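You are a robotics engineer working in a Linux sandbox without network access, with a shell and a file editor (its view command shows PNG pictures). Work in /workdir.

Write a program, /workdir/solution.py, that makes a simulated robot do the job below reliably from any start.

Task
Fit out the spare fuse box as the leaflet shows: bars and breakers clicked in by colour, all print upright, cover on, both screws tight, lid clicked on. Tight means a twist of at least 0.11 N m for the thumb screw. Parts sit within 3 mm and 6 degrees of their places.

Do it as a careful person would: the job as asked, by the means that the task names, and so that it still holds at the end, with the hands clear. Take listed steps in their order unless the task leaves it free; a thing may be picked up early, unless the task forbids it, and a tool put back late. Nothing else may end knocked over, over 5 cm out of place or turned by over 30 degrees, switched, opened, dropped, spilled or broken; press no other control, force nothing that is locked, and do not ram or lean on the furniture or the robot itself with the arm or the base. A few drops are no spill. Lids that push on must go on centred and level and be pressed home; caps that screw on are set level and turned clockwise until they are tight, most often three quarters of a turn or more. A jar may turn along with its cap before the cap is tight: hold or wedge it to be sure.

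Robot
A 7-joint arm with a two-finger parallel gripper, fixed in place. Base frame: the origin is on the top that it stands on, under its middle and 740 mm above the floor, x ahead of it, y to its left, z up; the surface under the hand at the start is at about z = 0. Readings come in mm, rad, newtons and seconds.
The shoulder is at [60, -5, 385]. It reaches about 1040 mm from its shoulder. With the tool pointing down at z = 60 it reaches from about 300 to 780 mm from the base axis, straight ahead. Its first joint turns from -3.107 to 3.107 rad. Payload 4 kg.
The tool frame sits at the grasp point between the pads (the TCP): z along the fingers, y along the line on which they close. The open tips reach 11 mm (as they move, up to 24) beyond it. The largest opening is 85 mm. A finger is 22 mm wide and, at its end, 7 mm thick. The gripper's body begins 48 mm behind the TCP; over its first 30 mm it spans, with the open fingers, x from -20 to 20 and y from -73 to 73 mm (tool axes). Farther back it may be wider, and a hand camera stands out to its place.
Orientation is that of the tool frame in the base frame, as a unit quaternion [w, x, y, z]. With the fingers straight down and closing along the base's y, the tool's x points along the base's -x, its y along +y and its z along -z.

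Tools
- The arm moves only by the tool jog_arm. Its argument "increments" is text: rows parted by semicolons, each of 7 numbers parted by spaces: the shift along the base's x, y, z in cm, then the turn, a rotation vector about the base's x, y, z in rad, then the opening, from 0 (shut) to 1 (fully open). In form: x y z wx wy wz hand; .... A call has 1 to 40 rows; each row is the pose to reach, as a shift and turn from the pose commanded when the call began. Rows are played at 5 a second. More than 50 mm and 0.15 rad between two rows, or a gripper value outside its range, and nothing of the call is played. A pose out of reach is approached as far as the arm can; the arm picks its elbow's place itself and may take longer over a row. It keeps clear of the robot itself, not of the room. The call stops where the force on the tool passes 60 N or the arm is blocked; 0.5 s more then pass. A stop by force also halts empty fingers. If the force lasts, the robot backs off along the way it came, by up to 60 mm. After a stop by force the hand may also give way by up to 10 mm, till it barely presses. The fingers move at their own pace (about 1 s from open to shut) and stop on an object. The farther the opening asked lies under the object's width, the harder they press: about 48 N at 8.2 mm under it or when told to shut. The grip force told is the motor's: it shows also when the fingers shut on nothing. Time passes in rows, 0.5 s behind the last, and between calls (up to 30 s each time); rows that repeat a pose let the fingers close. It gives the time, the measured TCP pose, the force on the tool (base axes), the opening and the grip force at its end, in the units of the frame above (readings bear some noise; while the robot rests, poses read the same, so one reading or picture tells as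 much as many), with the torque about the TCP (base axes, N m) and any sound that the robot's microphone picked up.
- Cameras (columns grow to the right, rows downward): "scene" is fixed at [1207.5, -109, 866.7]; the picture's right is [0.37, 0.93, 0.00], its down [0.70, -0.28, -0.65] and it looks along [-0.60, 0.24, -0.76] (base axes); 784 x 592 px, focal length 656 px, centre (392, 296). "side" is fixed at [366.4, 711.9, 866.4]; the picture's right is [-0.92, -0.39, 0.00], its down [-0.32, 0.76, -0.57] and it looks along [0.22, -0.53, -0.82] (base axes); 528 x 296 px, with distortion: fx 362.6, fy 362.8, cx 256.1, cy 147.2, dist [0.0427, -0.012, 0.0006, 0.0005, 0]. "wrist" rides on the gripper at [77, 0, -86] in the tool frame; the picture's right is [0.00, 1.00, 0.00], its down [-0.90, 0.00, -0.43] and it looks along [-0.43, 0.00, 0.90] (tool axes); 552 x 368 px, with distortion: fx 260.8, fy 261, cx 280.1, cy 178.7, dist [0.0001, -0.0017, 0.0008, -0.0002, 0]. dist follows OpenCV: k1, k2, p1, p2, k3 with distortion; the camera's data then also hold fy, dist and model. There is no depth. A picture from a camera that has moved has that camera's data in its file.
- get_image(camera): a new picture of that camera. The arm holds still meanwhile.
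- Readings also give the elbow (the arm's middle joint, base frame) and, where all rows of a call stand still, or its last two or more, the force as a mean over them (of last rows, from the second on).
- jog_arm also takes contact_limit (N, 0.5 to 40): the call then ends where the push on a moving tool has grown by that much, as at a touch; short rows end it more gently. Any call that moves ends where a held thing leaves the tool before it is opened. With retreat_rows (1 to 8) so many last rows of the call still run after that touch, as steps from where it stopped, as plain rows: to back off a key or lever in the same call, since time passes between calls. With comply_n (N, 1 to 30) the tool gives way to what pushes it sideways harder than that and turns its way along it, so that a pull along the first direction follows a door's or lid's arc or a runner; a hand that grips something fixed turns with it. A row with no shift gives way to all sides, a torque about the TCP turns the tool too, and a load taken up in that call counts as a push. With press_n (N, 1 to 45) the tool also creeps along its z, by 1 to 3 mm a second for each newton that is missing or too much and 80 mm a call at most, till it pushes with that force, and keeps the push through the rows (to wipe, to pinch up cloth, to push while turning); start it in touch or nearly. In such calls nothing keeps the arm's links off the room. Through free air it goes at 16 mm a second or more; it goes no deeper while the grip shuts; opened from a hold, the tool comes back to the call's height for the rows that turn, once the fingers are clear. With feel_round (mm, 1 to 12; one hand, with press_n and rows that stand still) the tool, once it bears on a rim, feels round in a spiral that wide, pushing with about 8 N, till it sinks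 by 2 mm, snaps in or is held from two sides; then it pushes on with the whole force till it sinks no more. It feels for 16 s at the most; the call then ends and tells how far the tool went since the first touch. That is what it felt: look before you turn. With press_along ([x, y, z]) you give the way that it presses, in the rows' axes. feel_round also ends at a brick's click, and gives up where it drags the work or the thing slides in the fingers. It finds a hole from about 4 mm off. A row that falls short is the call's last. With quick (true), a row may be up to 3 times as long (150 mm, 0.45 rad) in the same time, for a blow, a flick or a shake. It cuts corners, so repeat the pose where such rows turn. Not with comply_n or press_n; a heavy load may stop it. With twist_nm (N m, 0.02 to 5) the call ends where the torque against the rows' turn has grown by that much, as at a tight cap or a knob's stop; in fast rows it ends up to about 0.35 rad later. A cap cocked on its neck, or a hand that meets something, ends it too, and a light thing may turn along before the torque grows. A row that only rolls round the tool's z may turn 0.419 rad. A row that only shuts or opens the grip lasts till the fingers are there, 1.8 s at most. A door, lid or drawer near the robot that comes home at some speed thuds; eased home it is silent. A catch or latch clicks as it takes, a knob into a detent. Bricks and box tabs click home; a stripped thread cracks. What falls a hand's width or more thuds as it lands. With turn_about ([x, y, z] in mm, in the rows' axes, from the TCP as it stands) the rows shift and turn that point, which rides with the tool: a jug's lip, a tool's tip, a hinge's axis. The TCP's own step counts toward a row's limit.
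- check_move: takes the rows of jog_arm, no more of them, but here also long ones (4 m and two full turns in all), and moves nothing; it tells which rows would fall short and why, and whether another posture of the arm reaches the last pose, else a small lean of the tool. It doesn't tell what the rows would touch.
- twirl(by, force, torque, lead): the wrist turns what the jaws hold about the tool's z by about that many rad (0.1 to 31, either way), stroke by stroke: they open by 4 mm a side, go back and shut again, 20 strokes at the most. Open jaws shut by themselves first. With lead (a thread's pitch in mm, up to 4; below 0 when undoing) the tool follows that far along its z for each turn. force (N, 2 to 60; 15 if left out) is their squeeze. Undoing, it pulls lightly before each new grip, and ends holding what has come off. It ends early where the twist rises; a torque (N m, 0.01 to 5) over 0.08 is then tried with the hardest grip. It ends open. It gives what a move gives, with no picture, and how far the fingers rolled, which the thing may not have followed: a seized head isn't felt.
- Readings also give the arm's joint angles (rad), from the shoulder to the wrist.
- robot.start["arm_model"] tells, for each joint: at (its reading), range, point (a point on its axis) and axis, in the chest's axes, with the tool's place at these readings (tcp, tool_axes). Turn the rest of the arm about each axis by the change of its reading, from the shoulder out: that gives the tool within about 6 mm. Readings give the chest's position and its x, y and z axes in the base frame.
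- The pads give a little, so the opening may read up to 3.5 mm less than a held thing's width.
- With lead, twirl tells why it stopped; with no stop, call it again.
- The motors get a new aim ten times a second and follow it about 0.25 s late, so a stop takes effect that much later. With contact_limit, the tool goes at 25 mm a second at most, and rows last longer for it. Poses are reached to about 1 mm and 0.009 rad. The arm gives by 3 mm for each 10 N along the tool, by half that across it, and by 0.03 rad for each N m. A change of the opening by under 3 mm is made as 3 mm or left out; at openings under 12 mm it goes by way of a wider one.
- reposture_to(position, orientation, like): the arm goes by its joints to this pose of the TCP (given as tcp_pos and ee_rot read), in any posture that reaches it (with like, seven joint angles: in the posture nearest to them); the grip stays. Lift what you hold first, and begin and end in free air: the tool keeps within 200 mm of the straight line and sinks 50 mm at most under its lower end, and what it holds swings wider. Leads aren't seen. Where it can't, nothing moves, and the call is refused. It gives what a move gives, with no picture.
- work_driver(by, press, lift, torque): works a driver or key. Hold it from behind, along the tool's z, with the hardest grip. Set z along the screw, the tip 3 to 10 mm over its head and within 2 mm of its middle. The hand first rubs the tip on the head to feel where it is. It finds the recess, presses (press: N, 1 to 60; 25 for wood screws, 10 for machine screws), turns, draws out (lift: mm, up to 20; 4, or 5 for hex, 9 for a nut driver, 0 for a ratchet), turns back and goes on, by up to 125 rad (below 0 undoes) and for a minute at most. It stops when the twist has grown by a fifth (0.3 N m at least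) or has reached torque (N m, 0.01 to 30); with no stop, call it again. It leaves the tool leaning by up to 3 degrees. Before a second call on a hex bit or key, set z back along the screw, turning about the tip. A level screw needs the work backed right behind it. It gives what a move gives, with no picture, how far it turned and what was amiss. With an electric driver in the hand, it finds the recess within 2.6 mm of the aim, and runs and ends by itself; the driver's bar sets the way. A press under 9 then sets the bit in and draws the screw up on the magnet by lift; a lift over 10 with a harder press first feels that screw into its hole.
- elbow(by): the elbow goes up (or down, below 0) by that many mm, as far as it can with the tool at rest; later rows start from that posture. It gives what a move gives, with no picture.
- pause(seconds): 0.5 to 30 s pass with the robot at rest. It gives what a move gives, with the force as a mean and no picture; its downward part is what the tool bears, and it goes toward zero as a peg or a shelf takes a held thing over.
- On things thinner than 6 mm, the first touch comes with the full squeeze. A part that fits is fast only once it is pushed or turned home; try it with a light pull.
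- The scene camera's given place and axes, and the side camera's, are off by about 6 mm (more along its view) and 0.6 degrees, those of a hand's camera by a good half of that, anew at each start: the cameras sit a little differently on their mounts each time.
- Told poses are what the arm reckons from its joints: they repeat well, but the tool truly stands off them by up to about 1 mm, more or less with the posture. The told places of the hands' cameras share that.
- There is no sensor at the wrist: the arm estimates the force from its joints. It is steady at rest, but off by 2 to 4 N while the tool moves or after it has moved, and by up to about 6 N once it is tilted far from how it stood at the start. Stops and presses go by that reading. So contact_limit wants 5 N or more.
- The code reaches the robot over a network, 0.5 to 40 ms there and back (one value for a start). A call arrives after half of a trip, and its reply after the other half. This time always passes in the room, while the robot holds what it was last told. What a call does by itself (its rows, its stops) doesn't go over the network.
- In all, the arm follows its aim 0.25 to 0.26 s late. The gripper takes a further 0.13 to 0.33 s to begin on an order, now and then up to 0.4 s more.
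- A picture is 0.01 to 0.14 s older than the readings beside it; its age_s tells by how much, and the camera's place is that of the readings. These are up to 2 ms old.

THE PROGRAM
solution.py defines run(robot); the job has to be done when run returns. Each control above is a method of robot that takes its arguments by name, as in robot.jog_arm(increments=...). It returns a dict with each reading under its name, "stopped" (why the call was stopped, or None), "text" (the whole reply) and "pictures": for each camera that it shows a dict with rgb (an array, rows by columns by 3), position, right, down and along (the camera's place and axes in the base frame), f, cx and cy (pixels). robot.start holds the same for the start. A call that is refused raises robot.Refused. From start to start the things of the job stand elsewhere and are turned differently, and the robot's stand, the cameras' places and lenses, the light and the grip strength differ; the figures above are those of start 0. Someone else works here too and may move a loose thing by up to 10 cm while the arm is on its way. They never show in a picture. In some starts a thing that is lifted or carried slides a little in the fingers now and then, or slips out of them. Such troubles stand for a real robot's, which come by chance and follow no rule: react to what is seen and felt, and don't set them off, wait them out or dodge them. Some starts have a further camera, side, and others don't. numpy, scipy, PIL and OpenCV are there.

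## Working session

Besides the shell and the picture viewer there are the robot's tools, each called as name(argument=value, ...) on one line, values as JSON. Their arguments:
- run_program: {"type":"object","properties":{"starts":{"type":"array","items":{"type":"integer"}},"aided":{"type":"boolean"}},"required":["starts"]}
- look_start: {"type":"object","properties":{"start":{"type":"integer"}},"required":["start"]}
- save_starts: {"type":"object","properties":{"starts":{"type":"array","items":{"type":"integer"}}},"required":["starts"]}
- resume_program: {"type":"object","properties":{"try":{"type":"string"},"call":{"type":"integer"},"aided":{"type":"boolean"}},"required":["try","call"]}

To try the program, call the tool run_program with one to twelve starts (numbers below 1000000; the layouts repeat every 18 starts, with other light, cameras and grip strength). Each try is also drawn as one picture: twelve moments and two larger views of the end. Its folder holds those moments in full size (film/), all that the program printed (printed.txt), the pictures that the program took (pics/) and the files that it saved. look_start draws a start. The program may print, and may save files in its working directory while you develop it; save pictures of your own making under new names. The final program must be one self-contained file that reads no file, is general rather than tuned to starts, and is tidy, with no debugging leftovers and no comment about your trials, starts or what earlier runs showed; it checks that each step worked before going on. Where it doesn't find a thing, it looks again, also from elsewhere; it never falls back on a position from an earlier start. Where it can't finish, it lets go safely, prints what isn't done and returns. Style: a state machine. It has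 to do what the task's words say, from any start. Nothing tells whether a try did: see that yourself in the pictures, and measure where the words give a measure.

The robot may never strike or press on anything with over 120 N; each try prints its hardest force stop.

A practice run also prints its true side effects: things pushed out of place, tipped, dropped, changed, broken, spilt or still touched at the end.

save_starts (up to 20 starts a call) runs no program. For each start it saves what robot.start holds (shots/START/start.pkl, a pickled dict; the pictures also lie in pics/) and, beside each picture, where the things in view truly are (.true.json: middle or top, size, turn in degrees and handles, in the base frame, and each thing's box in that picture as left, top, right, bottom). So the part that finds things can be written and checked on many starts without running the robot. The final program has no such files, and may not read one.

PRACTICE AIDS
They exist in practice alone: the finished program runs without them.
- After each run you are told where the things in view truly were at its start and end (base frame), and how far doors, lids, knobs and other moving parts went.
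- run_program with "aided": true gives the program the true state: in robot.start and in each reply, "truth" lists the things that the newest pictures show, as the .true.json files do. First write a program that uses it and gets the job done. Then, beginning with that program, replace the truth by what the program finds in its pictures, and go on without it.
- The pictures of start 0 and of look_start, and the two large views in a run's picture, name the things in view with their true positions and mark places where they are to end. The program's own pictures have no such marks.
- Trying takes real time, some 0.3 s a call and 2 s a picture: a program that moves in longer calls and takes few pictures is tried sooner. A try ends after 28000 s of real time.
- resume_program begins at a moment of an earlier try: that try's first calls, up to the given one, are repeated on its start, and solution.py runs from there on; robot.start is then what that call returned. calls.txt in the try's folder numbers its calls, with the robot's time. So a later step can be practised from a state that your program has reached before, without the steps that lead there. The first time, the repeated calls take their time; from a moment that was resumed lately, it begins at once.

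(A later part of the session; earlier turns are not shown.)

run_program(starts=[74,77,78,79,80,81,82,83], aided=false)

```text
start 74: the program ran to its end; ended at 1408 s after 562 calls; force stops 0; side effects: none; picture: runs/036_start74/film.png
truly, at the start (base frame, mm): spare fuse box middle [544.0, 92.0, 39.0], turned 135.0 degrees; fuse box cover middle [813.0, -49.0, 36.0], turned 135.0 degrees; blue neutral bar middle [688.0, 138.0, 16.0], turned -28.0 degrees; green earth bar middle [602.0, 250.0, 16.0], turned 113.0 degrees; wide main switch module middle [318.0, 479.0, 25.0], turned 135.0 degrees; six amp breaker middle [320.0, 342.0, 48.0], turned 135.0 degrees; ten amp breaker middle [416.0, 246.0, 48.0], turned 135.0 degrees; twenty amp breaker middle [435.0, 385.0, 48.0], turned 135.0 degrees; twenty-five amp breaker middle [368.0, 294.0, 48.0], turned 135.0 degrees; thirty-two amp breaker middle [387.0, 433.0, 48.0], turned 135.0 degrees; thumb screw middle [374.0, 147.0, 20.0], turned 77.0 degrees; thumb screw middle [283.0, 192.0, 20.0], turned 98.0 degrees; smoked lid middle [703.0, -198.0, 20.0], turned -65.0 degrees; fuse box leaflet middle [355.0, -72.0, 133.0], turned 137.0 degrees
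truly, at the end (base frame, mm): spare fuse box middle [545.0, 92.0, 39.0], turned 135.0 degrees; fuse box cover middle [545.0, 91.0, 58.0], turned 135.0 degrees; blue neutral bar middle [534.0, 25.0, 42.0], turned 135.0 degrees; green earth bar middle [478.0, 81.0, 42.0], turned -45.0 degrees; wide main switch module middle [577.0, 60.0, 56.0], turned 135.0 degrees; six amp breaker middle [558.0, 79.0, 56.0], turned 135.0 degrees; ten amp breaker middle [545.0, 92.0, 56.0], turned 135.0 degrees; twenty amp breaker middle [532.0, 105.0, 56.0], turned 135.0 degrees; twenty-five amp breaker middle [519.0, 117.0, 56.0], turned 135.0 degrees; thirty-two amp breaker middle [507.0, 130.0, 56.0], turned 135.0 degrees; thumb screw middle [619.0, 18.0, 72.0], turned -92.0 degrees; thumb screw middle [471.0, 166.0, 72.0], turned 58.0 degrees; smoked lid middle [545.0, 91.0, 89.0], turned -45.0 degrees; fuse box board middle [569.0, 117.0, 13.0], turned 135.0 degrees; fuse box leaflet middle [355.0, -72.0, 133.0], turned 137.0 degrees
The fuse box is fitted out.

start 77: the program ran to its end; ended at 1147 s after 444 calls; force stops 0; side effects: none; picture: runs/036_start77/film.png
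truly, at the start (base frame, mm): spare fuse box middle [615.0, 21.0, 39.0], turned 135.0 degrees; fuse box cover middle [884.0, -120.0, 36.0], turned 135.0 degrees; blue neutral bar middle [754.0, 125.0, 16.0], turned -1.0 degrees; green earth bar middle [671.0, 148.0, 16.0], turned -20.0 degrees; wide main switch module middle [562.0, 258.0, 48.0], turned 135.0 degrees; six amp breaker middle [391.0, 271.0, 48.0], turned 135.0 degrees; ten amp breaker middle [486.0, 175.0, 48.0], turned 135.0 degrees; twenty amp breaker middle [506.0, 315.0, 48.0], turned 135.0 degrees; twenty-five amp breaker middle [439.0, 223.0, 48.0], turned 135.0 degrees; thirty-two amp breaker middle [458.0, 362.0, 48.0], turned 135.0 degrees; thumb screw middle [331.0, 74.0, 10.0], turned 31.0 degrees; thumb screw middle [379.0, 156.0, 27.0], turned 135.0 degrees; smoked lid middle [771.0, -205.0, 20.0], turned 135.0 degrees; fuse box leaflet middle [470.0, -171.0, 133.0], turned 136.0 degrees
truly, at the end (base frame, mm): spare fuse box middle [616.0, 21.0, 39.0], turned 135.0 degrees; fuse box cover middle [616.0, 21.0, 58.0], turned 135.0 degrees; blue neutral bar middle [605.0, -46.0, 42.0], turned -45.0 degrees; green earth bar middle [549.0, 10.0, 42.0], turned 135.0 degrees; wide main switch module middle [647.0, -11.0, 56.0], turned 135.0 degrees; six amp breaker middle [628.0, 8.0, 56.0], turned 135.0 degrees; ten amp breaker middle [616.0, 21.0, 56.0], turned 135.0 degrees; twenty amp breaker middle [603.0, 34.0, 56.0], turned 135.0 degrees; twenty-five amp breaker middle [590.0, 46.0, 56.0], turned 135.0 degrees; thirty-two amp breaker middle [578.0, 59.0, 56.0], turned 135.0 degrees; thumb screw middle [542.0, 95.0, 72.0], turned -153.0 degrees; thumb screw middle [690.0, -53.0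, 72.0], turned -62.0 degrees; smoked lid middle [616.0, 21.0, 89.0], turned 135.0 degrees; fuse box board middle [640.0, 46.0, 13.0], turned 135.0 degrees; fuse box leaflet middle [470.0, -171.0, 133.0], turned 136.0 degrees
The fuse box is fitted out.

start 78: the program ran to its end; ended at 1236 s after 487 calls; force stops 0; side effects: none; picture: runs/036_start78/film.png
truly, at the start (base frame, mm): spare fuse box middle [544.0, -49.0, 39.0], turned 135.0 degrees; fuse box cover middle [864.0, -209.0, 36.0], turned -46.0 degrees; blue neutral bar middle [716.0, 17.0, 16.0], turned -118.0 degrees; green earth bar middle [636.0, 106.0, 16.0], turned -54.0 degrees; wide main switch module middle [294.0, 311.0, 26.0], turned 135.0 degrees; six amp breaker middle [320.0, 200.0, 48.0], turned 135.0 degrees; ten amp breaker middle [416.0, 105.0, 48.0], turned 135.0 degrees; twenty amp breaker middle [435.0, 244.0, 48.0], turned 135.0 degrees; twenty-five amp breaker middle [368.0, 152.0, 48.0], turned 135.0 degrees; thirty-two amp breaker middle [387.0, 291.0, 48.0], turned 135.0 degrees; thumb screw middle [371.0, 53.0, 20.0], turned -175.0 degrees; thumb screw middle [334.0, 102.0, 20.0], turned 166.0 degrees; smoked lid middle [712.0, -327.0, 20.0], turned 135.0 degrees; fuse box leaflet middle [353.0, -244.0, 133.0], turned 127.0 degrees; yellow t-shirt middle [630.0, -616.0, 22.0], its own corners (two of the hem, then the upper outer ends) [[578.0, -597.0, 3.0], [638.0, -615.0, 2.0], [610.0, -683.0, 1.0], [681.0, -504.0, 2.0]], the middle of its top edge [688.0, -624.0, 2.0], 22% lying open
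truly, at the end (base frame, mm): spare fuse box middle [545.0, -50.0, 39.0], turned 135.0 degrees; fuse box cover middle [546.0, -50.0, 58.0], turned 135.0 degrees; blue neutral bar middle [535.0, -117.0, 42.0], turned 135.0 degrees; green earth bar middle [478.0, -60.0, 42.0], turned -45.0 degrees; wide main switch module middle [577.0, -81.0, 56.0], turned 135.0 degrees; six amp breaker middle [558.0, -62.0, 56.0], turned 135.0 degrees; ten amp breaker middle [545.0, -50.0, 56.0], turned 135.0 degrees; twenty amp breaker middle [532.0, -37.0, 56.0], turned 134.0 degrees; twenty-five amp breaker middle [520.0, -24.0, 56.0], turned 135.0 degrees; thirty-two amp breaker middle [507.0, -11.0, 56.0], turned 135.0 degrees; thumb screw middle [619.0, -124.0, 72.0], turned 54.0 degrees; thumb screw middle [471.0, 25.0, 72.0], turned 37.0 degrees; smoked lid middle [546.0, -50.0, 89.0], turned 135.0 degrees; fuse box board middle [569.0, -25.0, 13.0], turned 135.0 degrees; fuse box leaflet middle [353.0, -244.0, 133.0], turned 127.0 degrees
The fuse box is fitted out.

start 79: the program ran to its end; ended at 1367 s after 539 calls; force stops 0; side effects: none; picture: runs/036_start79/film.png
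truly, at the start (base frame, mm): spare fuse box middle [544.0, 21.0, 39.0], turned 135.0 degrees; fuse box cover middle [813.0, -120.0, 36.0], turned 135.0 degrees; blue neutral bar middle [671.0, 119.0, 16.0], turned -122.0 degrees; green earth bar middle [644.0, 193.0, 15.0], turned 50.0 degrees; wide main switch module middle [335.0, 423.0, 26.0], turned 135.0 degrees; six amp breaker middle [320.0, 271.0, 48.0], turned 135.0 degrees; ten amp breaker middle [416.0, 175.0, 48.0], turned 135.0 degrees; twenty amp breaker middle [435.0, 315.0, 48.0], turned 135.0 degrees; twenty-five amp breaker middle [368.0, 223.0, 48.0], turned 135.0 degrees; thirty-two amp breaker middle [387.0, 362.0, 48.0], turned 135.0 degrees; thumb screw middle [411.0, 116.0, 20.0], turned 78.0 degrees; thumb screw middle [308.0, 156.0, 27.0], turned 135.0 degrees; smoked lid middle [700.0, -249.0, 20.0], turned 103.0 degrees
truly, at the end (base frame, mm): spare fuse box middle [544.0, 21.0, 39.0], turned 135.0 degrees; fuse box cover middle [544.0, 20.0, 58.0], turned 135.0 degrees; blue neutral bar middle [534.0, -47.0, 42.0], turned 135.0 degrees; green earth bar middle [477.0, 10.0, 42.0], turned -44.0 degrees; wide main switch module middle [576.0, -11.0, 56.0], turned 135.0 degrees; six amp breaker middle [557.0, 8.0, 56.0], turned 135.0 degrees; ten amp breaker middle [544.0, 21.0, 56.0], turned 135.0 degrees; twenty amp breaker middle [532.0, 33.0, 56.0], turned 135.0 degrees; twenty-five amp breaker middle [519.0, 46.0, 56.0], turned 135.0 degrees; thirty-two amp breaker middle [506.0, 59.0, 56.0], turned 135.0 degrees; thumb screw middle [619.0, -53.0, 72.0], turned -87.0 degrees; thumb screw middle [470.0, 95.0, 72.0], turned -70.0 degrees; smoked lid middle [544.0, 20.0, 89.0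], turned 135.0 degrees; fuse box board middle [569.0, 46.0, 13.0], turned 135.0 degrees; fuse box leaflet middle [347.0, -169.0, 133.0], turned 137.0 degrees
The fuse box is fitted out.

start 80: the program ran to its end; ended at 1459 s after 594 calls; force stops 0; side effects: none; picture: runs/036_start80/film.png
truly, at the start (base frame, mm): spare fuse box middle [544.0, 21.0, 39.0], turned 135.0 degrees; fuse box cover middle [813.0, -120.0, 36.0], turned 135.0 degrees; blue neutral bar middle [682.0, 114.0, 16.0], turned -6.0 degrees; green earth bar middle [601.0, 201.0, 16.0], turned 104.0 degrees; wide main switch module middle [544.0, 249.0, 28.0], turned -1.0 degrees; six amp breaker middle [320.0, 271.0, 48.0], turned 135.0 degrees; ten amp breaker middle [416.0, 175.0, 48.0], turned 135.0 degrees; twenty amp breaker middle [435.0, 315.0, 48.0], turned 135.0 degrees; twenty-five amp breaker middle [368.0, 223.0, 48.0], turned 135.0 degrees; thirty-two amp breaker middle [387.0, 362.0, 48.0], turned 135.0 degrees; thumb screw middle [321.0, 101.0, 20.0], turned -46.0 degrees; thumb screw middle [281.0, 98.0, 10.0], turned 117.0 degrees; smoked lid middle [700.0, -205.0, 20.0], turned 135.0 degrees; fuse box leaflet middle [395.0, -174.0, 133.0], turned 137.0 degrees; fuse box board middle [569.0, 46.0, 13.0], turned 135.0 degrees
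truly, at the end (base frame, mm): spare fuse box middle [545.0, 21.0, 39.0], turned 135.0 degrees; fuse box cover middle [545.0, 22.0, 58.0], turned 135.0 degrees; blue neutral bar middle [534.0, -46.0, 42.0], turned -45.0 degrees; green earth bar middle [478.0, 11.0, 42.0], turned -45.0 degrees; wide main switch module middle [577.0, -10.0, 56.0], turned 135.0 degrees; six amp breaker middle [558.0, 9.0, 56.0], turned 135.0 degrees; ten amp breaker middle [545.0, 21.0, 56.0], turned 135.0 degrees; twenty amp breaker middle [532.0, 34.0, 56.0], turned 135.0 degrees; twenty-five amp breaker middle [520.0, 47.0, 56.0], turned 135.0 degrees; thirty-two amp breaker middle [507.0, 60.0, 56.0], turned 135.0 degrees; thumb screw middle [619.0, -53.0, 72.0], turned -109.0 degrees; thumb screw middle [471.0, 96.0, 72.0], turned 58.0 degrees; smoked lid middle [545.0, 22.0, 89.0], turned 135.0 degrees; fuse box board middle [569.0, 46.0, 13.0], turned 135.0 degrees; fuse box leaflet middle [395.0, -174.0, 133.0], turned 137.0 degrees
green bar: it has left the fingers
green bar: it is not where it was
green bar: it is not where it was
blue breaker: it has left the fingers
The fuse box is fitted out.

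start 81: the program ran to its end; ended at 1481 s after 615 calls; force stops 0; side effects: none; picture: runs/036_start81/film.png
truly, at the start (base frame, mm): spare fuse box middle [615.0, 23.0, 39.0], turned 135.0 degrees; fuse box cover middle [948.0, -164.0, 36.0], turned 141.0 degrees; blue neutral bar middle [748.0, 57.0, 16.0], turned -72.0 degrees; green earth bar middle [665.0, 168.0, 16.0], turned -168.0 degrees; wide main switch module middle [564.0, 271.0, 28.0], turned -17.0 degrees; six amp breaker middle [391.0, 272.0, 48.0], turned 135.0 degrees; ten amp breaker middle [486.0, 177.0, 48.0], turned 135.0 degrees; twenty amp breaker middle [505.0, 317.0, 48.0], turned 135.0 degrees; twenty-five amp breaker middle [439.0, 225.0, 48.0], turned 135.0 degrees; thirty-two amp breaker middle [457.0, 364.0, 48.0], turned 135.0 degrees; thumb screw middle [430.0, 102.0, 20.0], turned -139.0 degrees; thumb screw middle [332.0, 95.0, 10.0], turned 161.0 degrees; smoked lid middle [823.0, -278.0, 20.0], turned -74.0 degrees; fuse box leaflet middle [476.0, -200.0, 133.0], turned 139.0 degrees; fuse box board middle [640.0, 48.0, 13.0], turned 135.0 degrees; yellow t-shirt middle [701.0, -546.0, 22.0], its own corners (two of the hem, then the upper outer ends) [[649.0, -526.0, 3.0], [708.0, -544.0, 2.0], [681.0, -612.0, 1.0], [752.0, -433.0, 2.0]], the middle of its top edge [758.0, -553.0, 2.0], 22% lying open
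truly, at the end (base frame, mm): spare fuse box middle [613.0, 22.0, 39.0], turned 135.0 degrees; fuse box cover middle [613.0, 21.0, 58.0], turned 135.0 degrees; blue neutral bar middle [603.0, -46.0, 42.0], turned 136.0 degrees; green earth bar middle [546.0, 11.0, 42.0], turned -45.0 degrees; wide main switch module middle [645.0, -10.0, 56.0], turned 135.0 degrees; six amp breaker middle [626.0, 9.0, 56.0], turned 135.0 degrees; ten amp breaker middle [613.0, 22.0, 56.0], turned 135.0 degrees; twenty amp breaker middle [600.0, 34.0, 56.0], turned 135.0 degrees; twenty-five amp breaker middle [588.0, 47.0, 56.0], turned 135.0 degrees; thirty-two amp breaker middle [575.0, 60.0, 56.0], turned 135.0 degrees; thumb screw middle [539.0, 95.0, 72.0], turned 95.0 degrees; thumb screw middle [688.0, -52.0, 72.0], turned 60.0 degrees; smoked lid middle [613.0, 21.0, 89.0], turned 135.0 degrees; fuse box board middle [640.0, 48.0, 13.0], turned 135.0 degrees; fuse box leaflet middle [476.0, -200.0, 133.0], turned 139.0 degrees
The fuse box is fitted out.

start 82: the program ran to its end; ended at 1270 s after 514 calls; force stops 0; side effects: none; picture: runs/036_start82/film.png
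truly, at the start (base frame, mm): spare fuse box middle [580.0, -14.0, 39.0], turned 135.0 degrees; fuse box cover middle [849.0, -156.0, 36.0], turned 135.0 degrees; blue neutral bar middle [728.0, 77.0, 16.0], turned -98.0 degrees; green earth bar middle [639.0, 200.0, 13.0], turned 123.0 degrees; wide main switch module middle [260.0, 227.0, 28.0], turned 150.0 degrees; six amp breaker middle [356.0, 235.0, 48.0], turned 135.0 degrees; ten amp breaker middle [451.0, 140.0, 48.0], turned 135.0 degrees; twenty amp breaker middle [470.0, 279.0, 48.0], turned 135.0 degrees; twenty-five amp breaker middle [404.0, 187.0, 48.0], turned 135.0 degrees; thirty-two amp breaker middle [423.0, 327.0, 48.0], turned 135.0 degrees; thumb screw middle [393.0, 26.0, 20.0], turned -86.0 degrees; thumb screw middle [307.0, 43.0, 10.0], turned -160.0 degrees; smoked lid middle [707.0, -222.0, 20.0], turned -46.0 degrees
truly, at the end (base frame, mm): spare fuse box middle [581.0, -14.0, 39.0], turned 135.0 degrees; fuse box cover middle [580.0, -13.0, 58.0], turned 135.0 degrees; blue neutral bar middle [570.0, -81.0, 42.0], turned 135.0 degrees; green earth bar middle [513.0, -24.0, 42.0], turned -45.0 degrees; wide main switch module middle [612.0, -46.0, 56.0], turned 135.0 degrees; six amp breaker middle [593.0, -27.0, 56.0], turned 135.0 degrees; ten amp breaker middle [581.0, -14.0, 56.0], turned 135.0 degrees; twenty amp breaker middle [568.0, -1.0, 56.0], turned 135.0 degrees; twenty-five amp breaker middle [555.0, 12.0, 56.0], turned 135.0 degrees; thirty-two amp breaker middle [542.0, 24.0, 56.0], turned 135.0 degrees; thumb screw middle [506.0, 61.0, 72.0], turned 71.0 degrees; thumb screw middle [655.0, -88.0, 72.0], turned -81.0 degrees; smoked lid middle [580.0, -13.0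, 89.0], turned -45.0 degrees; fuse box board middle [605.0, 11.0, 13.0], turned 135.0 degrees; fuse box leaflet middle [465.0, -246.0, 133.0], turned 140.0 degrees
The fuse box is fitted out.

start 83: the program ran to its end; ended at 1320 s after 539 calls; force stops 0; side effects: none; picture: runs/036_start83/film.png
truly, at the start (base frame, mm): spare fuse box middle [544.0, 21.0, 39.0], turned 135.0 degrees; fuse box cover middle [813.0, -120.0, 36.0], turned 135.0 degrees; blue neutral bar middle [658.0, 92.0, 16.0], turned -130.0 degrees; green earth bar middle [518.0, 232.0, 16.0], turned -105.0 degrees; wide main switch module middle [326.0, 371.0, 28.0], turned 132.0 degrees; six amp breaker middle [320.0, 271.0, 48.0], turned 135.0 degrees; ten amp breaker middle [416.0, 175.0, 48.0], turned 135.0 degrees; twenty amp breaker middle [435.0, 315.0, 48.0], turned 135.0 degrees; twenty-five amp breaker middle [368.0, 223.0, 48.0], turned 135.0 degrees; thirty-two amp breaker middle [387.0, 362.0, 48.0], turned 135.0 degrees; thumb screw middle [353.0, 87.0, 20.0], turned -11.0 degrees; thumb screw middle [235.0, 70.0, 10.0], turned 20.0 degrees; smoked lid middle [700.0, -205.0, 20.0], turned 135.0 degrees
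truly, at the end (base frame, mm): spare fuse box middle [545.0, 21.0, 39.0], turned 135.0 degrees; fuse box cover middle [545.0, 20.0, 58.0], turned 135.0 degrees; blue neutral bar middle [534.0, -47.0, 42.0], turned 135.0 degrees; green earth bar middle [478.0, 10.0, 42.0], turned 135.0 degrees; wide main switch module middle [577.0, -11.0, 56.0], turned 135.0 degrees; six amp breaker middle [558.0, 8.0, 56.0], turned 135.0 degrees; ten amp breaker middle [545.0, 21.0, 56.0], turned 135.0 degrees; twenty amp breaker middle [532.0, 33.0, 56.0], turned 135.0 degrees; twenty-five amp breaker middle [519.0, 46.0, 56.0], turned 135.0 degrees; thirty-two amp breaker middle [507.0, 59.0, 56.0], turned 135.0 degrees; thumb screw middle [619.0, -54.0, 72.0], turned -100.0 degrees; thumb screw middle [471.0, 95.0, 72.0], turned 92.0 degrees; smoked lid middle [545.0, 20.0, 89.0], turned 135.0 degrees; fuse box board middle [569.0, 46.0, 13.0], turned 135.0 degrees; fuse box leaflet middle [419.0, -206.0, 133.0], turned 133.0 degrees
green bar: it is not where it was
The fuse box is fitted out.
```

```bash
cd /workdir; md5sum solution.py
```

```text
ebc56e7b76fb0180de6165d8e48f9603  solution.py
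```

run_program(starts=[84,85,86,87,90,91,93,94], aided=false)

```text
start 84: the program ran to its end; ended at 1316 s after 523 calls; force stops 0; side effects: none; picture: runs/037_start84/film.png
truly, at the start (base frame, mm): spare fuse box middle [544.0, 21.0, 39.0], turned 135.0 degrees; fuse box cover middle [813.0, -120.0, 36.0], turned 135.0 degrees; blue neutral bar middle [710.0, 121.0, 16.0], turned 152.0 degrees; green earth bar middle [573.0, 166.0, 16.0], turned 153.0 degrees; wide main switch module middle [504.0, 235.0, 28.0], turned -127.0 degrees; six amp breaker middle [320.0, 271.0, 48.0], turned 135.0 degrees; ten amp breaker middle [416.0, 175.0, 48.0], turned 135.0 degrees; twenty amp breaker middle [435.0, 315.0, 48.0], turned 135.0 degrees; twenty-five amp breaker middle [368.0, 223.0, 48.0], turned 135.0 degrees; thirty-two amp breaker middle [387.0, 362.0, 48.0], turned 135.0 degrees; thumb screw middle [339.0, 125.0, 27.0], turned 135.0 degrees; thumb screw middle [308.0, 156.0, 27.0], turned 135.0 degrees; smoked lid middle [646.0, -196.0, 20.0], turned 137.0 degrees; fuse box leaflet middle [436.0, -205.0, 133.0], turned 135.0 degrees; fuse box board middle [569.0, 46.0, 13.0], turned 135.0 degrees
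truly, at the end (base frame, mm): spare fuse box middle [545.0, 21.0, 39.0], turned 135.0 degrees; fuse box cover middle [545.0, 22.0, 58.0], turned 135.0 degrees; blue neutral bar middle [534.0, -46.0, 42.0], turned -46.0 degrees; green earth bar middle [478.0, 11.0, 42.0], turned -45.0 degrees; wide main switch module middle [577.0, -11.0, 56.0], turned 135.0 degrees; six amp breaker middle [558.0, 9.0, 56.0], turned 135.0 degrees; ten amp breaker middle [545.0, 21.0, 56.0], turned 135.0 degrees; twenty amp breaker middle [532.0, 34.0, 56.0], turned 135.0 degrees; twenty-five amp breaker middle [520.0, 47.0, 56.0], turned 135.0 degrees; thirty-two amp breaker middle [507.0, 60.0, 56.0], turned 135.0 degrees; thumb screw middle [471.0, 96.0, 72.0], turned 106.0 degrees; thumb screw middle [619.0, -53.0, 72.0], turned -107.0 degrees; smoked lid middle [545.0, 22.0, 89.0], turned 135.0 degrees; fuse box board middle [569.0, 46.0, 13.0], turned 135.0 degrees; fuse box leaflet middle [436.0, -205.0, 133.0], turned 135.0 degrees
The fuse box is fitted out.

start 85: the program ran to its end; ended at 1319 s after 524 calls; force stops 0; side effects: none; picture: runs/037_start85/film.png
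truly, at the start (base frame, mm): spare fuse box middle [580.0, 57.0, 39.0], turned 135.0 degrees; fuse box cover middle [849.0, -85.0, 36.0], turned 135.0 degrees; blue neutral bar middle [723.0, 145.0, 16.0], turned 79.0 degrees; green earth bar middle [616.0, 178.0, 16.0], turned -61.0 degrees; wide main switch module middle [570.0, 278.0, 28.0], turned 20.0 degrees; six amp breaker middle [356.0, 306.0, 48.0], turned 135.0 degrees; ten amp breaker middle [451.0, 211.0, 48.0], turned 135.0 degrees; twenty amp breaker middle [470.0, 350.0, 48.0], turned 135.0 degrees; twenty-five amp breaker middle [404.0, 258.0, 48.0], turned 135.0 degrees; thirty-two amp breaker middle [423.0, 397.0, 48.0], turned 135.0 degrees; thumb screw middle [444.0, 137.0, 20.0], turned -46.0 degrees; thumb screw middle [344.0, 191.0, 27.0], turned 135.0 degrees; smoked lid middle [735.0, -170.0, 20.0], turned 135.0 degrees; fuse box leaflet middle [380.0, -132.0, 133.0], turned 143.0 degrees
truly, at the end (base frame, mm): spare fuse box middle [580.0, 57.0, 39.0], turned 135.0 degrees; fuse box cover middle [580.0, 57.0, 58.0], turned 135.0 degrees; blue neutral bar middle [570.0, -11.0, 42.0], turned -45.0 degrees; green earth bar middle [513.0, 46.0, 42.0], turned -45.0 degrees; wide main switch module middle [612.0, 25.0, 56.0], turned 135.0 degrees; six amp breaker middle [593.0, 44.0, 56.0], turned 135.0 degrees; ten amp breaker middle [580.0, 57.0, 56.0], turned 135.0 degrees; twenty amp breaker middle [568.0, 69.0, 56.0], turned 135.0 degrees; twenty-five amp breaker middle [555.0, 82.0, 56.0], turned 135.0 degrees; thirty-two amp breaker middle [542.0, 95.0, 56.0], turned 135.0 degrees; thumb screw middle [506.0, 131.0, 72.0], turned 38.0 degrees; thumb screw middle [655.0, -18.0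, 72.0], turned 56.0 degrees; smoked lid middle [580.0, 57.0, 89.0], turned 135.0 degrees; fuse box board middle [605.0, 81.0, 13.0], turned 135.0 degrees; fuse box leaflet middle [380.0, -132.0, 133.0], turned 143.0 degrees
The fuse box is fitted out.

start 86: the program ran to its end; ended at 1217 s after 475 calls; force stops 0; side effects: none; picture: runs/037_start86/film.png
truly, at the start (base frame, mm): spare fuse box middle [527.0, 32.0, 39.0], turned 141.0 degrees; fuse box cover middle [813.0, -120.0, 36.0], turned 135.0 degrees; blue neutral bar middle [702.0, 137.0, 14.0], turned -38.0 degrees; green earth bar middle [594.0, 165.0, 16.0], turned 22.0 degrees; wide main switch module middle [557.0, 236.0, 28.0], turned 133.0 degrees; six amp breaker middle [320.0, 271.0, 48.0], turned 135.0 degrees; ten amp breaker middle [416.0, 175.0, 48.0], turned 135.0 degrees; twenty amp breaker middle [435.0, 315.0, 48.0], turned 135.0 degrees; twenty-five amp breaker middle [368.0, 223.0, 48.0], turned 135.0 degrees; thirty-two amp breaker middle [387.0, 362.0, 48.0], turned 135.0 degrees; thumb screw middle [269.0, 90.0, 10.0], turned -112.0 degrees; thumb screw middle [308.0, 156.0, 27.0], turned 135.0 degrees; smoked lid middle [654.0, -175.0, 20.0], turned -58.0 degrees; fuse box leaflet middle [383.0, -183.0, 133.0], turned 134.0 degrees; yellow t-shirt middle [630.0, -546.0, 22.0], its own corners (two of the hem, then the upper outer ends) [[578.0, -526.0, 3.0], [638.0, -544.0, 2.0], [610.0, -612.0, 1.0], [681.0, -433.0, 2.0]], the middle of its top edge [688.0, -553.0, 2.0], 22% lying open
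truly, at the end (base frame, mm): spare fuse box middle [527.0, 31.0, 39.0], turned 141.0 degrees; fuse box cover middle [527.0, 31.0, 58.0], turned 141.0 degrees; blue neutral bar middle [523.0, -37.0, 42.0], turned -40.0 degrees; green earth bar middle [462.0, 14.0, 42.0], turned 142.0 degrees; wide main switch module middle [562.0, 3.0, 56.0], turned 141.0 degrees; six amp breaker middle [541.0, 20.0, 56.0], turned 140.0 degrees; ten amp breaker middle [527.0, 31.0, 56.0], turned 140.0 degrees; twenty amp breaker middle [513.0, 43.0, 56.0], turned 141.0 degrees; twenty-five amp breaker middle [500.0, 54.0, 56.0], turned 140.0 degrees; thirty-two amp breaker middle [486.0, 66.0, 56.0], turned 141.0 degrees; thumb screw middle [446.0, 98.0, 72.0], turned 40.0 degrees; thumb screw middle [608.0, -35.0, 72.0], turned -29.0 degrees; smoked lid middle [527.0, 31.0, 89.0], turned 141.0 degrees; fuse box board middle [569.0, 46.0, 13.0], turned 135.0 degrees; fuse box leaflet middle [383.0, -183.0, 133.0], turned 134.0 degrees
lid: it is not where it was
The fuse box is fitted out.

start 87: the program ran to its end; ended at 1328 s after 530 calls; force stops 0; side effects: none; picture: runs/037_start87/film.png
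truly, at the start (base frame, mm): spare fuse box middle [544.0, 92.0, 39.0], turned 135.0 degrees; fuse box cover middle [813.0, -49.0, 36.0], turned 135.0 degrees; blue neutral bar middle [722.0, 129.0, 16.0], turned -131.0 degrees; green earth bar middle [601.0, 231.0, 16.0], turned -88.0 degrees; wide main switch module middle [513.0, 315.0, 28.0], turned -112.0 degrees; six amp breaker middle [320.0, 342.0, 48.0], turned 135.0 degrees; ten amp breaker middle [416.0, 246.0, 48.0], turned 135.0 degrees; twenty amp breaker middle [435.0, 385.0, 48.0], turned 135.0 degrees; twenty-five amp breaker middle [368.0, 294.0, 48.0], turned 135.0 degrees; thirty-two amp breaker middle [387.0, 433.0, 48.0], turned 135.0 degrees; thumb screw middle [337.0, 160.0, 20.0], turned 137.0 degrees; thumb screw middle [263.0, 163.0, 10.0], turned -133.0 degrees; smoked lid middle [736.0, -210.0, 20.0], turned 126.0 degrees; fuse box leaflet middle [374.0, -118.0, 133.0], turned 141.0 degrees; fuse box board middle [569.0, 117.0, 13.0], turned 135.0 degrees
truly, at the end (base frame, mm): spare fuse box middle [545.0, 92.0, 39.0], turned 135.0 degrees; fuse box cover middle [545.0, 92.0, 58.0], turned 135.0 degrees; blue neutral bar middle [534.0, 25.0, 42.0], turned 135.0 degrees; green earth bar middle [478.0, 82.0, 42.0], turned 135.0 degrees; wide main switch module middle [577.0, 60.0, 56.0], turned 135.0 degrees; six amp breaker middle [558.0, 80.0, 56.0], turned 135.0 degrees; ten amp breaker middle [545.0, 92.0, 56.0], turned 135.0 degrees; twenty amp breaker middle [532.0, 105.0, 56.0], turned 135.0 degrees; twenty-five amp breaker middle [519.0, 118.0, 56.0], turned 135.0 degrees; thirty-two amp breaker middle [507.0, 130.0, 56.0], turned 135.0 degrees; thumb screw middle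 [471.0, 166.0, 72.0], turned 15.0 degrees; thumb screw middle [619.0, 18.0, 72.0], turned 103.0 degrees; smoked lid middle [545.0, 92.0, 89.0], turned 135.0 degrees; fuse box board middle [569.0, 117.0, 13.0], turned 135.0 degrees; fuse box leaflet middle [374.0, -118.0, 133.0], turned 141.0 degrees
The fuse box is fitted out.

start 90: the program ran to its end; ended at 1342 s after 532 calls; force stops 0; side effects: none; picture: runs/037_start90/film.png
truly, at the start (base frame, mm): spare fuse box middle [529.0, 89.0, 39.0], turned -41.0 degrees; fuse box cover middle [813.0, -49.0, 36.0], turned 135.0 degrees; blue neutral bar middle [713.0, 95.0, 16.0], turned 120.0 degrees; green earth bar middle [565.0, 254.0, 16.0], turned -98.0 degrees; wide main switch module middle [630.0, 189.0, 28.0], turned 50.0 degrees; six amp breaker middle [320.0, 342.0, 48.0], turned 135.0 degrees; ten amp breaker middle [416.0, 246.0, 48.0], turned 135.0 degrees; twenty amp breaker middle [435.0, 385.0, 48.0], turned 135.0 degrees; twenty-five amp breaker middle [368.0, 294.0, 48.0], turned 135.0 degrees; thirty-two amp breaker middle [387.0, 433.0, 48.0], turned 135.0 degrees; thumb screw middle [289.0, 178.0, 20.0], turned 143.0 degrees; thumb screw middle [308.0, 226.0, 27.0], turned 135.0 degrees; smoked lid middle [706.0, -196.0, 20.0], turned -32.0 degrees; fuse box leaflet middle [352.0, -85.0, 133.0], turned 132.0 degrees; yellow t-shirt middle [630.0, -475.0, 22.0], its own corners (two of the hem, then the upper outer ends) [[578.0, -456.0, 3.0], [638.0, -474.0, 2.0], [610.0, -542.0, 1.0], [681.0, -363.0, 2.0]], the middle of its top edge [688.0, -482.0, 2.0], 22% lying open; fuse box board middle [569.0, 117.0, 13.0], turned 135.0 degrees
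truly, at the end (base frame, mm): spare fuse box middle [529.0, 89.0, 39.0], turned -41.0 degrees; fuse box cover middle [530.0, 90.0, 58.0], turned -41.0 degrees; blue neutral bar middle [535.0, 157.0, 42.0], turned 139.0 degrees; green earth bar middle [595.0, 105.0, 42.0], turned -41.0 degrees; wide main switch module middle [495.0, 119.0, 56.0], turned -41.0 degrees; six amp breaker middle [516.0, 101.0, 56.0], turned -41.0 degrees; ten amp breaker middle [529.0, 89.0, 56.0], turned -41.0 degrees; twenty amp breaker middle [543.0, 78.0, 56.0], turned -41.0 degrees; twenty-five amp breaker middle [556.0, 66.0, 56.0], turned -41.0 degrees; thirty-two amp breaker middle [570.0, 54.0, 56.0], turned -42.0 degrees; thumb screw middle [608.0, 20.0, 72.0], turned -120.0 degrees; thumb screw middle [450.0, 159.0, 72.0], turned -28.0 degrees; smoked lid middle [530.0, 90.0, 89.0], turned 139.0 degrees; fuse box board middle [569.0, 117.0, 13.0], turned 135.0 degrees; fuse box leaflet middle [352.0, -85.0, 133.0], turned 132.0 degrees
The fuse box is fitted out.

start 91: the program ran to its end; ended at 1383 s after 573 calls; force stops 0; side effects: none; picture: runs/037_start91/film.png
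truly, at the start (base frame, mm): spare fuse box middle [593.0, 56.0, 39.0], turned 135.0 degrees; fuse box cover middle [862.0, -83.0, 36.0], turned 135.0 degrees; blue neutral bar middle [761.0, 130.0, 16.0], turned -54.0 degrees; green earth bar middle [647.0, 217.0, 16.0], turned 94.0 degrees; wide main switch module middle [378.0, 450.0, 26.0], turned 135.0 degrees; six amp breaker middle [367.0, 304.0, 48.0], turned 135.0 degrees; ten amp breaker middle [463.0, 210.0, 48.0], turned 135.0 degrees; twenty amp breaker middle [481.0, 349.0, 48.0], turned 135.0 degrees; twenty-five amp breaker middle [415.0, 257.0, 48.0], turned 135.0 degrees; thirty-two amp breaker middle [434.0, 396.0, 48.0], turned 135.0 degrees; thumb screw middle [404.0, 96.0, 20.0], turned 146.0 degrees; thumb screw middle [276.0, 114.0, 10.0], turned 163.0 degrees; smoked lid middle [754.0, -217.0, 20.0], turned -22.0 degrees; fuse box board middle [617.0, 81.0, 13.0], turned 135.0 degrees; fuse box leaflet middle [390.0, -135.0, 133.0], turned 141.0 degrees
truly, at the end (base frame, mm): spare fuse box middle [593.0, 56.0, 39.0], turned 136.0 degrees; fuse box cover middle [594.0, 56.0, 58.0], turned 136.0 degrees; blue neutral bar middle [583.0, -11.0, 42.0], turned 136.0 degrees; green earth bar middle [526.0, 45.0, 42.0], turned 135.0 degrees; wide main switch module middle [625.0, 25.0, 56.0], turned 136.0 degrees; six amp breaker middle [606.0, 44.0, 56.0], turned 136.0 degrees; ten amp breaker middle [593.0, 56.0, 56.0], turned 135.0 degrees; twenty amp breaker middle [580.0, 69.0, 56.0], turned 135.0 degrees; twenty-five amp breaker middle [567.0, 81.0, 56.0], turned 136.0 degrees; thirty-two amp breaker middle [555.0, 94.0, 56.0], turned 136.0 degrees; thumb screw middle [518.0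, 130.0, 72.0], turned 56.0 degrees; thumb screw middle [668.0, -17.0, 72.0], turned -104.0 degrees; smoked lid middle [594.0, 56.0, 89.0], turned -44.0 degrees; fuse box board middle [618.0, 81.0, 13.0], turned 135.0 degrees; fuse box leaflet middle [390.0, -135.0, 133.0], turned 141.0 degrees
green bar: it has left the fingers
The fuse box is fitted out.

start 93: the program ran to its end; ended at 1562 s after 638 calls; force stops 0; side effects: none; picture: runs/037_start93/film.png
truly, at the start (base frame, mm): spare fuse box middle [601.0, -75.0, 39.0], turned -47.0 degrees; fuse box cover middle [911.0, -287.0, 36.0], turned 137.0 degrees; blue neutral bar middle [806.0, -78.0, 16.0], turned 72.0 degrees; green earth bar middle [643.0, 91.0, 16.0], turned 143.0 degrees; wide main switch module middle [582.0, 153.0, 28.0], turned 36.0 degrees; six amp breaker middle [356.0, 165.0, 48.0], turned 135.0 degrees; ten amp breaker middle [451.0, 69.0, 48.0], turned 135.0 degrees; twenty amp breaker middle [470.0, 209.0, 48.0], turned 135.0 degrees; twenty-five amp breaker middle [404.0, 117.0, 48.0], turned 135.0 degrees; thirty-two amp breaker middle [423.0, 256.0, 48.0], turned 135.0 degrees; thumb screw middle [441.0, 4.0, 20.0], turned 130.0 degrees; thumb screw middle [300.0, -27.0, 10.0], turned -38.0 degrees; smoked lid middle [704.0, -290.0, 20.0], turned -58.0 degrees; fuse box board middle [605.0, -60.0, 13.0], turned 135.0 degrees; fuse box leaflet middle [437.0, -311.0, 133.0], turned 134.0 degrees
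truly, at the end (base frame, mm): spare fuse box middle [602.0, -76.0, 39.0], turned -47.0 degrees; fuse box cover middle [602.0, -76.0, 58.0], turned -47.0 degrees; blue neutral bar middle [615.0, -9.0, 42.0], turned -48.0 degrees; green earth bar middle [669.0, -68.0, 42.0], turned 133.0 degrees; wide main switch module middle [571.0, -43.0, 56.0], turned -48.0 degrees; six amp breaker middle [590.0, -62.0, 56.0], turned -47.0 degrees; ten amp breaker middle [602.0, -76.0, 56.0], turned -48.0 degrees; twenty amp breaker middle [614.0, -89.0, 56.0], turned -47.0 degrees; twenty-five amp breaker middle [626.0, -102.0, 56.0], turned -47.0 degrees; thirty-two amp breaker middle [639.0, -115.0, 56.0], turned -47.0 degrees; thumb screw middle [673.0, -153.0, 72.0], turned 67.0 degrees; thumb screw middle [531.0, 1.0, 72.0], turned 8.0 degrees; smoked lid middle [602.0, -76.0, 89.0], turned -47.0 degrees; fuse box board middle [605.0, -60.0, 13.0], turned 135.0 degrees; fuse box leaflet middle [437.0, -311.0, 133.0], turned 134.0 degrees
right screw: it is not where it was
The fuse box is fitted out.

start 94: the program ran to its end; ended at 1322 s after 511 calls; force stops 0; side effects: none; picture: runs/037_start94/film.png
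truly, at the start (base frame, mm): spare fuse box middle [547.0, -11.0, 39.0], turned -39.0 degrees; fuse box cover middle [853.0, -196.0, 36.0], turned -34.0 degrees; blue neutral bar middle [745.0, 31.0, 10.0], turned 133.0 degrees; green earth bar middle [595.0, 164.0, 16.0], turned 152.0 degrees; wide main switch module middle [474.0, 177.0, 28.0], turned -55.0 degrees; six amp breaker middle [320.0, 200.0, 48.0], turned 135.0 degrees; ten amp breaker middle [416.0, 105.0, 48.0], turned 135.0 degrees; twenty amp breaker middle [435.0, 244.0, 48.0], turned 135.0 degrees; twenty-five amp breaker middle [368.0, 152.0, 48.0], turned 135.0 degrees; thirty-two amp breaker middle [387.0, 291.0, 48.0], turned 135.0 degrees; thumb screw middle [339.0, 54.0, 27.0], turned 135.0 degrees; thumb screw middle [262.0, 42.0, 10.0], turned 87.0 degrees; smoked lid middle [711.0, -324.0, 20.0], turned 68.0 degrees
truly, at the end (base frame, mm): spare fuse box middle [548.0, -11.0, 39.0], turned -39.0 degrees; fuse box cover middle [548.0, -11.0, 58.0], turned -39.0 degrees; blue neutral bar middle [552.0, 57.0, 42.0], turned -39.0 degrees; green earth bar middle [614.0, 6.0, 42.0], turned -40.0 degrees; wide main switch module middle [513.0, 18.0, 56.0], turned -39.0 degrees; six amp breaker middle [534.0, 0.0, 56.0], turned -39.0 degrees; ten amp breaker middle [548.0, -11.0, 56.0], turned -39.0 degrees; twenty amp breaker middle [562.0, -22.0, 56.0], turned -39.0 degrees; twenty-five amp breaker middle [576.0, -34.0, 56.0], turned -39.0 degrees; thirty-two amp breaker middle [590.0, -45.0, 56.0], turned -39.0 degrees; thumb screw middle [466.0, 56.0, 72.0], turned 170.0 degrees; thumb screw middle [629.0, -77.0, 72.0], turned 40.0 degrees; smoked lid middle [548.0, -11.0, 89.0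], turned -39.0 degrees; fuse box board middle [569.0, -25.0, 13.0], turned 135.0 degrees; fuse box leaflet middle [347.0, -232.0, 133.0], turned 131.0 degrees
The fuse box is fitted out.
```

View /workdir/runs/037_start94/film.png

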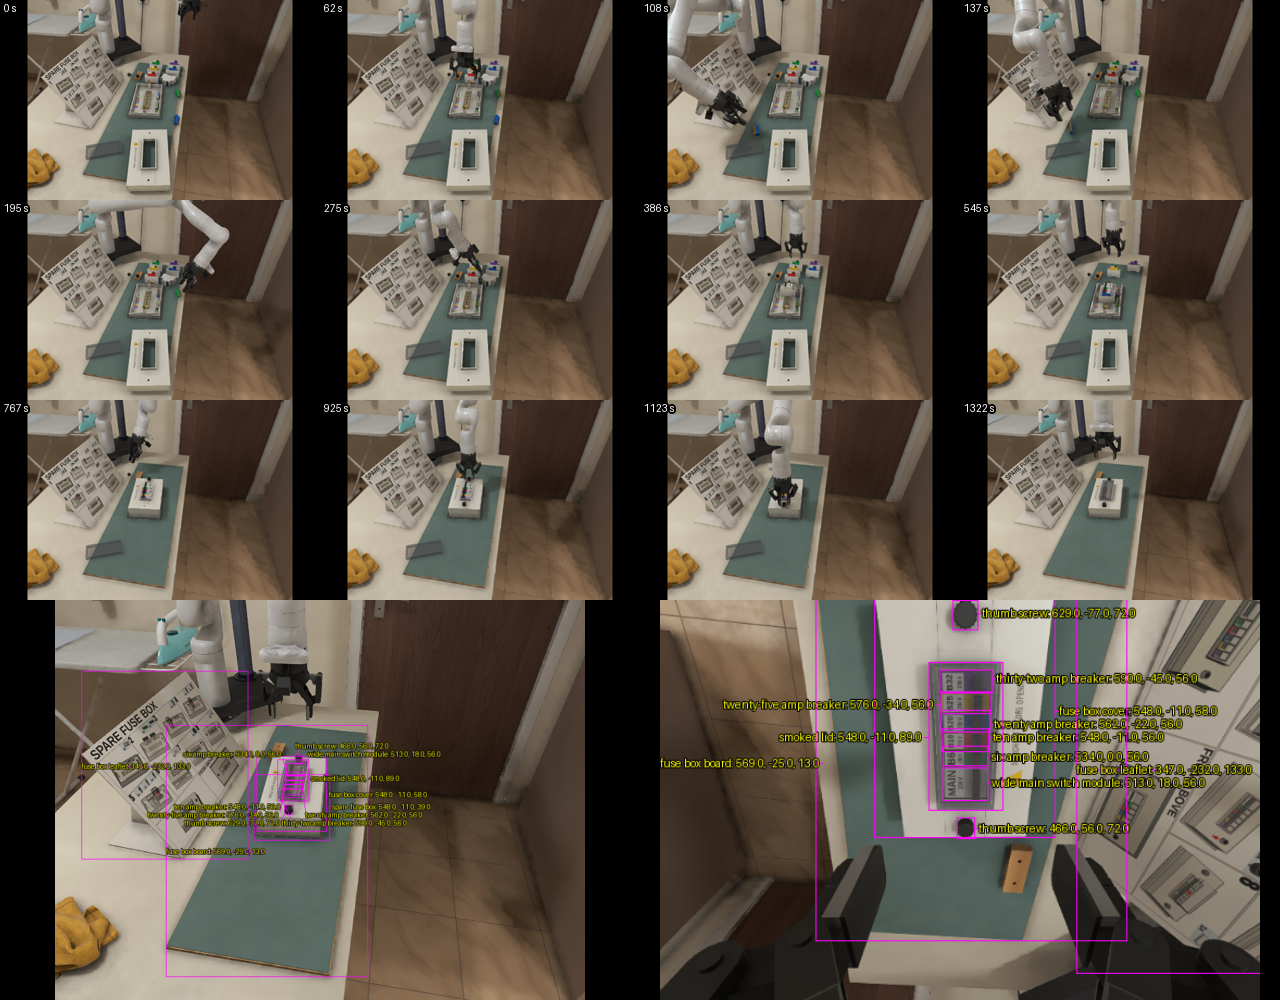

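```bash
cd /workdir; md5sum solution.py dev/final_c.py
```

```text
ebc56e7b76fb0180de6165d8e48f9603  solution.py
ebc56e7b76fb0180de6165d8e48f9603  dev/final_c.py
```

run_program(starts=[88,89], aided=false)

```text
start 88: the program ran to its end; ended at 1273 s after 507 calls; force stops 0; side effects: none; picture: runs/038_start88/film.png
truly, at the start (base frame, mm): spare fuse box middle [544.0, 21.0, 39.0], turned 135.0 degrees; fuse box cover middle [813.0, -120.0, 36.0], turned 135.0 degrees; blue neutral bar middle [732.0, 46.0, 22.0], turned 135.0 degrees; green earth bar middle [583.0, 170.0, 16.0], turned -124.0 degrees; wide main switch module middle [251.0, 321.0, 28.0], turned 135.0 degrees; six amp breaker middle [320.0, 271.0, 48.0], turned 135.0 degrees; ten amp breaker middle [416.0, 175.0, 48.0], turned 135.0 degrees; twenty amp breaker middle [435.0, 315.0, 48.0], turned 135.0 degrees; twenty-five amp breaker middle [368.0, 223.0, 48.0], turned 135.0 degrees; thirty-two amp breaker middle [387.0, 362.0, 48.0], turned 135.0 degrees; thumb screw middle [373.0, 105.0, 20.0], turned -153.0 degrees; thumb screw middle [285.0, 129.0, 20.0], turned -91.0 degrees; smoked lid middle [755.0, -278.0, 20.0], turned 144.0 degrees; fuse box leaflet middle [371.0, -142.0, 133.0], turned 132.0 degrees; fuse box board middle [569.0, 46.0, 13.0], turned 135.0 degrees
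truly, at the end (base frame, mm): spare fuse box middle [545.0, 21.0, 39.0], turned 135.0 degrees; fuse box cover middle [545.0, 21.0, 58.0], turned 135.0 degrees; blue neutral bar middle [535.0, -46.0, 42.0], turned -44.0 degrees; green earth bar middle [478.0, 10.0, 42.0], turned -45.0 degrees; wide main switch module middle [577.0, -10.0, 56.0], turned 135.0 degrees; six amp breaker middle [558.0, 9.0, 56.0], turned 135.0 degrees; ten amp breaker middle [545.0, 21.0, 56.0], turned 135.0 degrees; twenty amp breaker middle [532.0, 34.0, 56.0], turned 135.0 degrees; twenty-five amp breaker middle [520.0, 47.0, 56.0], turned 135.0 degrees; thirty-two amp breaker middle [507.0, 59.0, 56.0], turned 135.0 degrees; thumb screw middle [471.0, 95.0, 72.0], turned 81.0 degrees; thumb screw middle [620.0, -53.0, 72.0], turned -176.0 degrees; smoked lid middle [545.0, 21.0, 89.0], turned 136.0 degrees; fuse box board middle [569.0, 46.0, 13.0], turned 135.0 degrees; fuse box leaflet middle [371.0, -142.0, 133.0], turned 132.0 degrees
left screw: it is not where it was
The fuse box is fitted out.

start 89: the program ran to its end; ended at 1261 s after 532 calls; force stops 0; side effects: none; picture: runs/038_start89/film.png
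truly, at the start (base frame, mm): spare fuse box middle [580.0, -85.0, 39.0], turned 135.0 degrees; fuse box cover middle [849.0, -226.0, 36.0], turned 135.0 degrees; blue neutral bar middle [714.0, -51.0, 16.0], turned -79.0 degrees; green earth bar middle [679.0, 93.0, 14.0], turned 93.0 degrees; wide main switch module middle [527.0, 152.0, 48.0], turned 135.0 degrees; six amp breaker middle [356.0, 165.0, 48.0], turned 135.0 degrees; ten amp breaker middle [451.0, 69.0, 48.0], turned 135.0 degrees; twenty amp breaker middle [470.0, 209.0, 48.0], turned 135.0 degrees; twenty-five amp breaker middle [404.0, 117.0, 48.0], turned 135.0 degrees; thirty-two amp breaker middle [423.0, 256.0, 48.0], turned 135.0 degrees; thumb screw middle [351.0, -6.0, 20.0], turned 124.0 degrees; thumb screw middle [319.0, 3.0, 12.0], turned -39.0 degrees; smoked lid middle [735.0, -311.0, 20.0], turned 135.0 degrees
truly, at the end (base frame, mm): spare fuse box middle [581.0, -85.0, 39.0], turned 135.0 degrees; fuse box cover middle [581.0, -85.0, 58.0], turned 135.0 degrees; blue neutral bar middle [570.0, -152.0, 42.0], turned -45.0 degrees; green earth bar middle [513.0, -96.0, 42.0], turned 135.0 degrees; wide main switch module middle [612.0, -117.0, 56.0], turned 135.0 degrees; six amp breaker middle [593.0, -98.0, 56.0], turned 135.0 degrees; ten amp breaker middle [581.0, -85.0, 56.0], turned 135.0 degrees; twenty amp breaker middle [568.0, -73.0, 56.0], turned 135.0 degrees; twenty-five amp breaker middle [555.0, -60.0, 56.0], turned 135.0 degrees; thirty-two amp breaker middle [542.0, -47.0, 56.0], turned 135.0 degrees; thumb screw middle [506.0, -11.0, 72.0], turned 58.0 degrees; thumb screw middle [655.0, -160.0, 72.0], turned -59.0 degrees; smoked lid middle [581.0,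 -85.0, 89.0], turned 134.0 degrees; fuse box board middle [605.0, -60.0, 13.0], turned 135.0 degrees; fuse box leaflet middle [411.0, -278.0, 133.0], turned 132.0 degrees
blue bar: it is not where it was
The fuse box is fitted out.
```

```bash
cd /workdir && md5sum solution.py dev/final_c.py && wc -l solution.py && python3 -c "import ast;ast.parse(open('solution.py').read());print('parses')" && grep -nE "open\(|pickle|truth|imwrite|imread|np\.load|np\.save" solution.py; ls runs | tail -22
```

```text
ebc56e7b76fb0180de6165d8e48f9603  solution.py
ebc56e7b76fb0180de6165d8e48f9603  dev/final_c.py
2331 solution.py
parses
033_start75
033_start76
034_start20
035_start60
036_start74
036_start77
036_start78
036_start79
036_start80
036_start81
036_start82
036_start83
037_start84
037_start85
037_start86
037_start87
037_start90
037_start91
037_start93
037_start94
038_start88
038_start89
```

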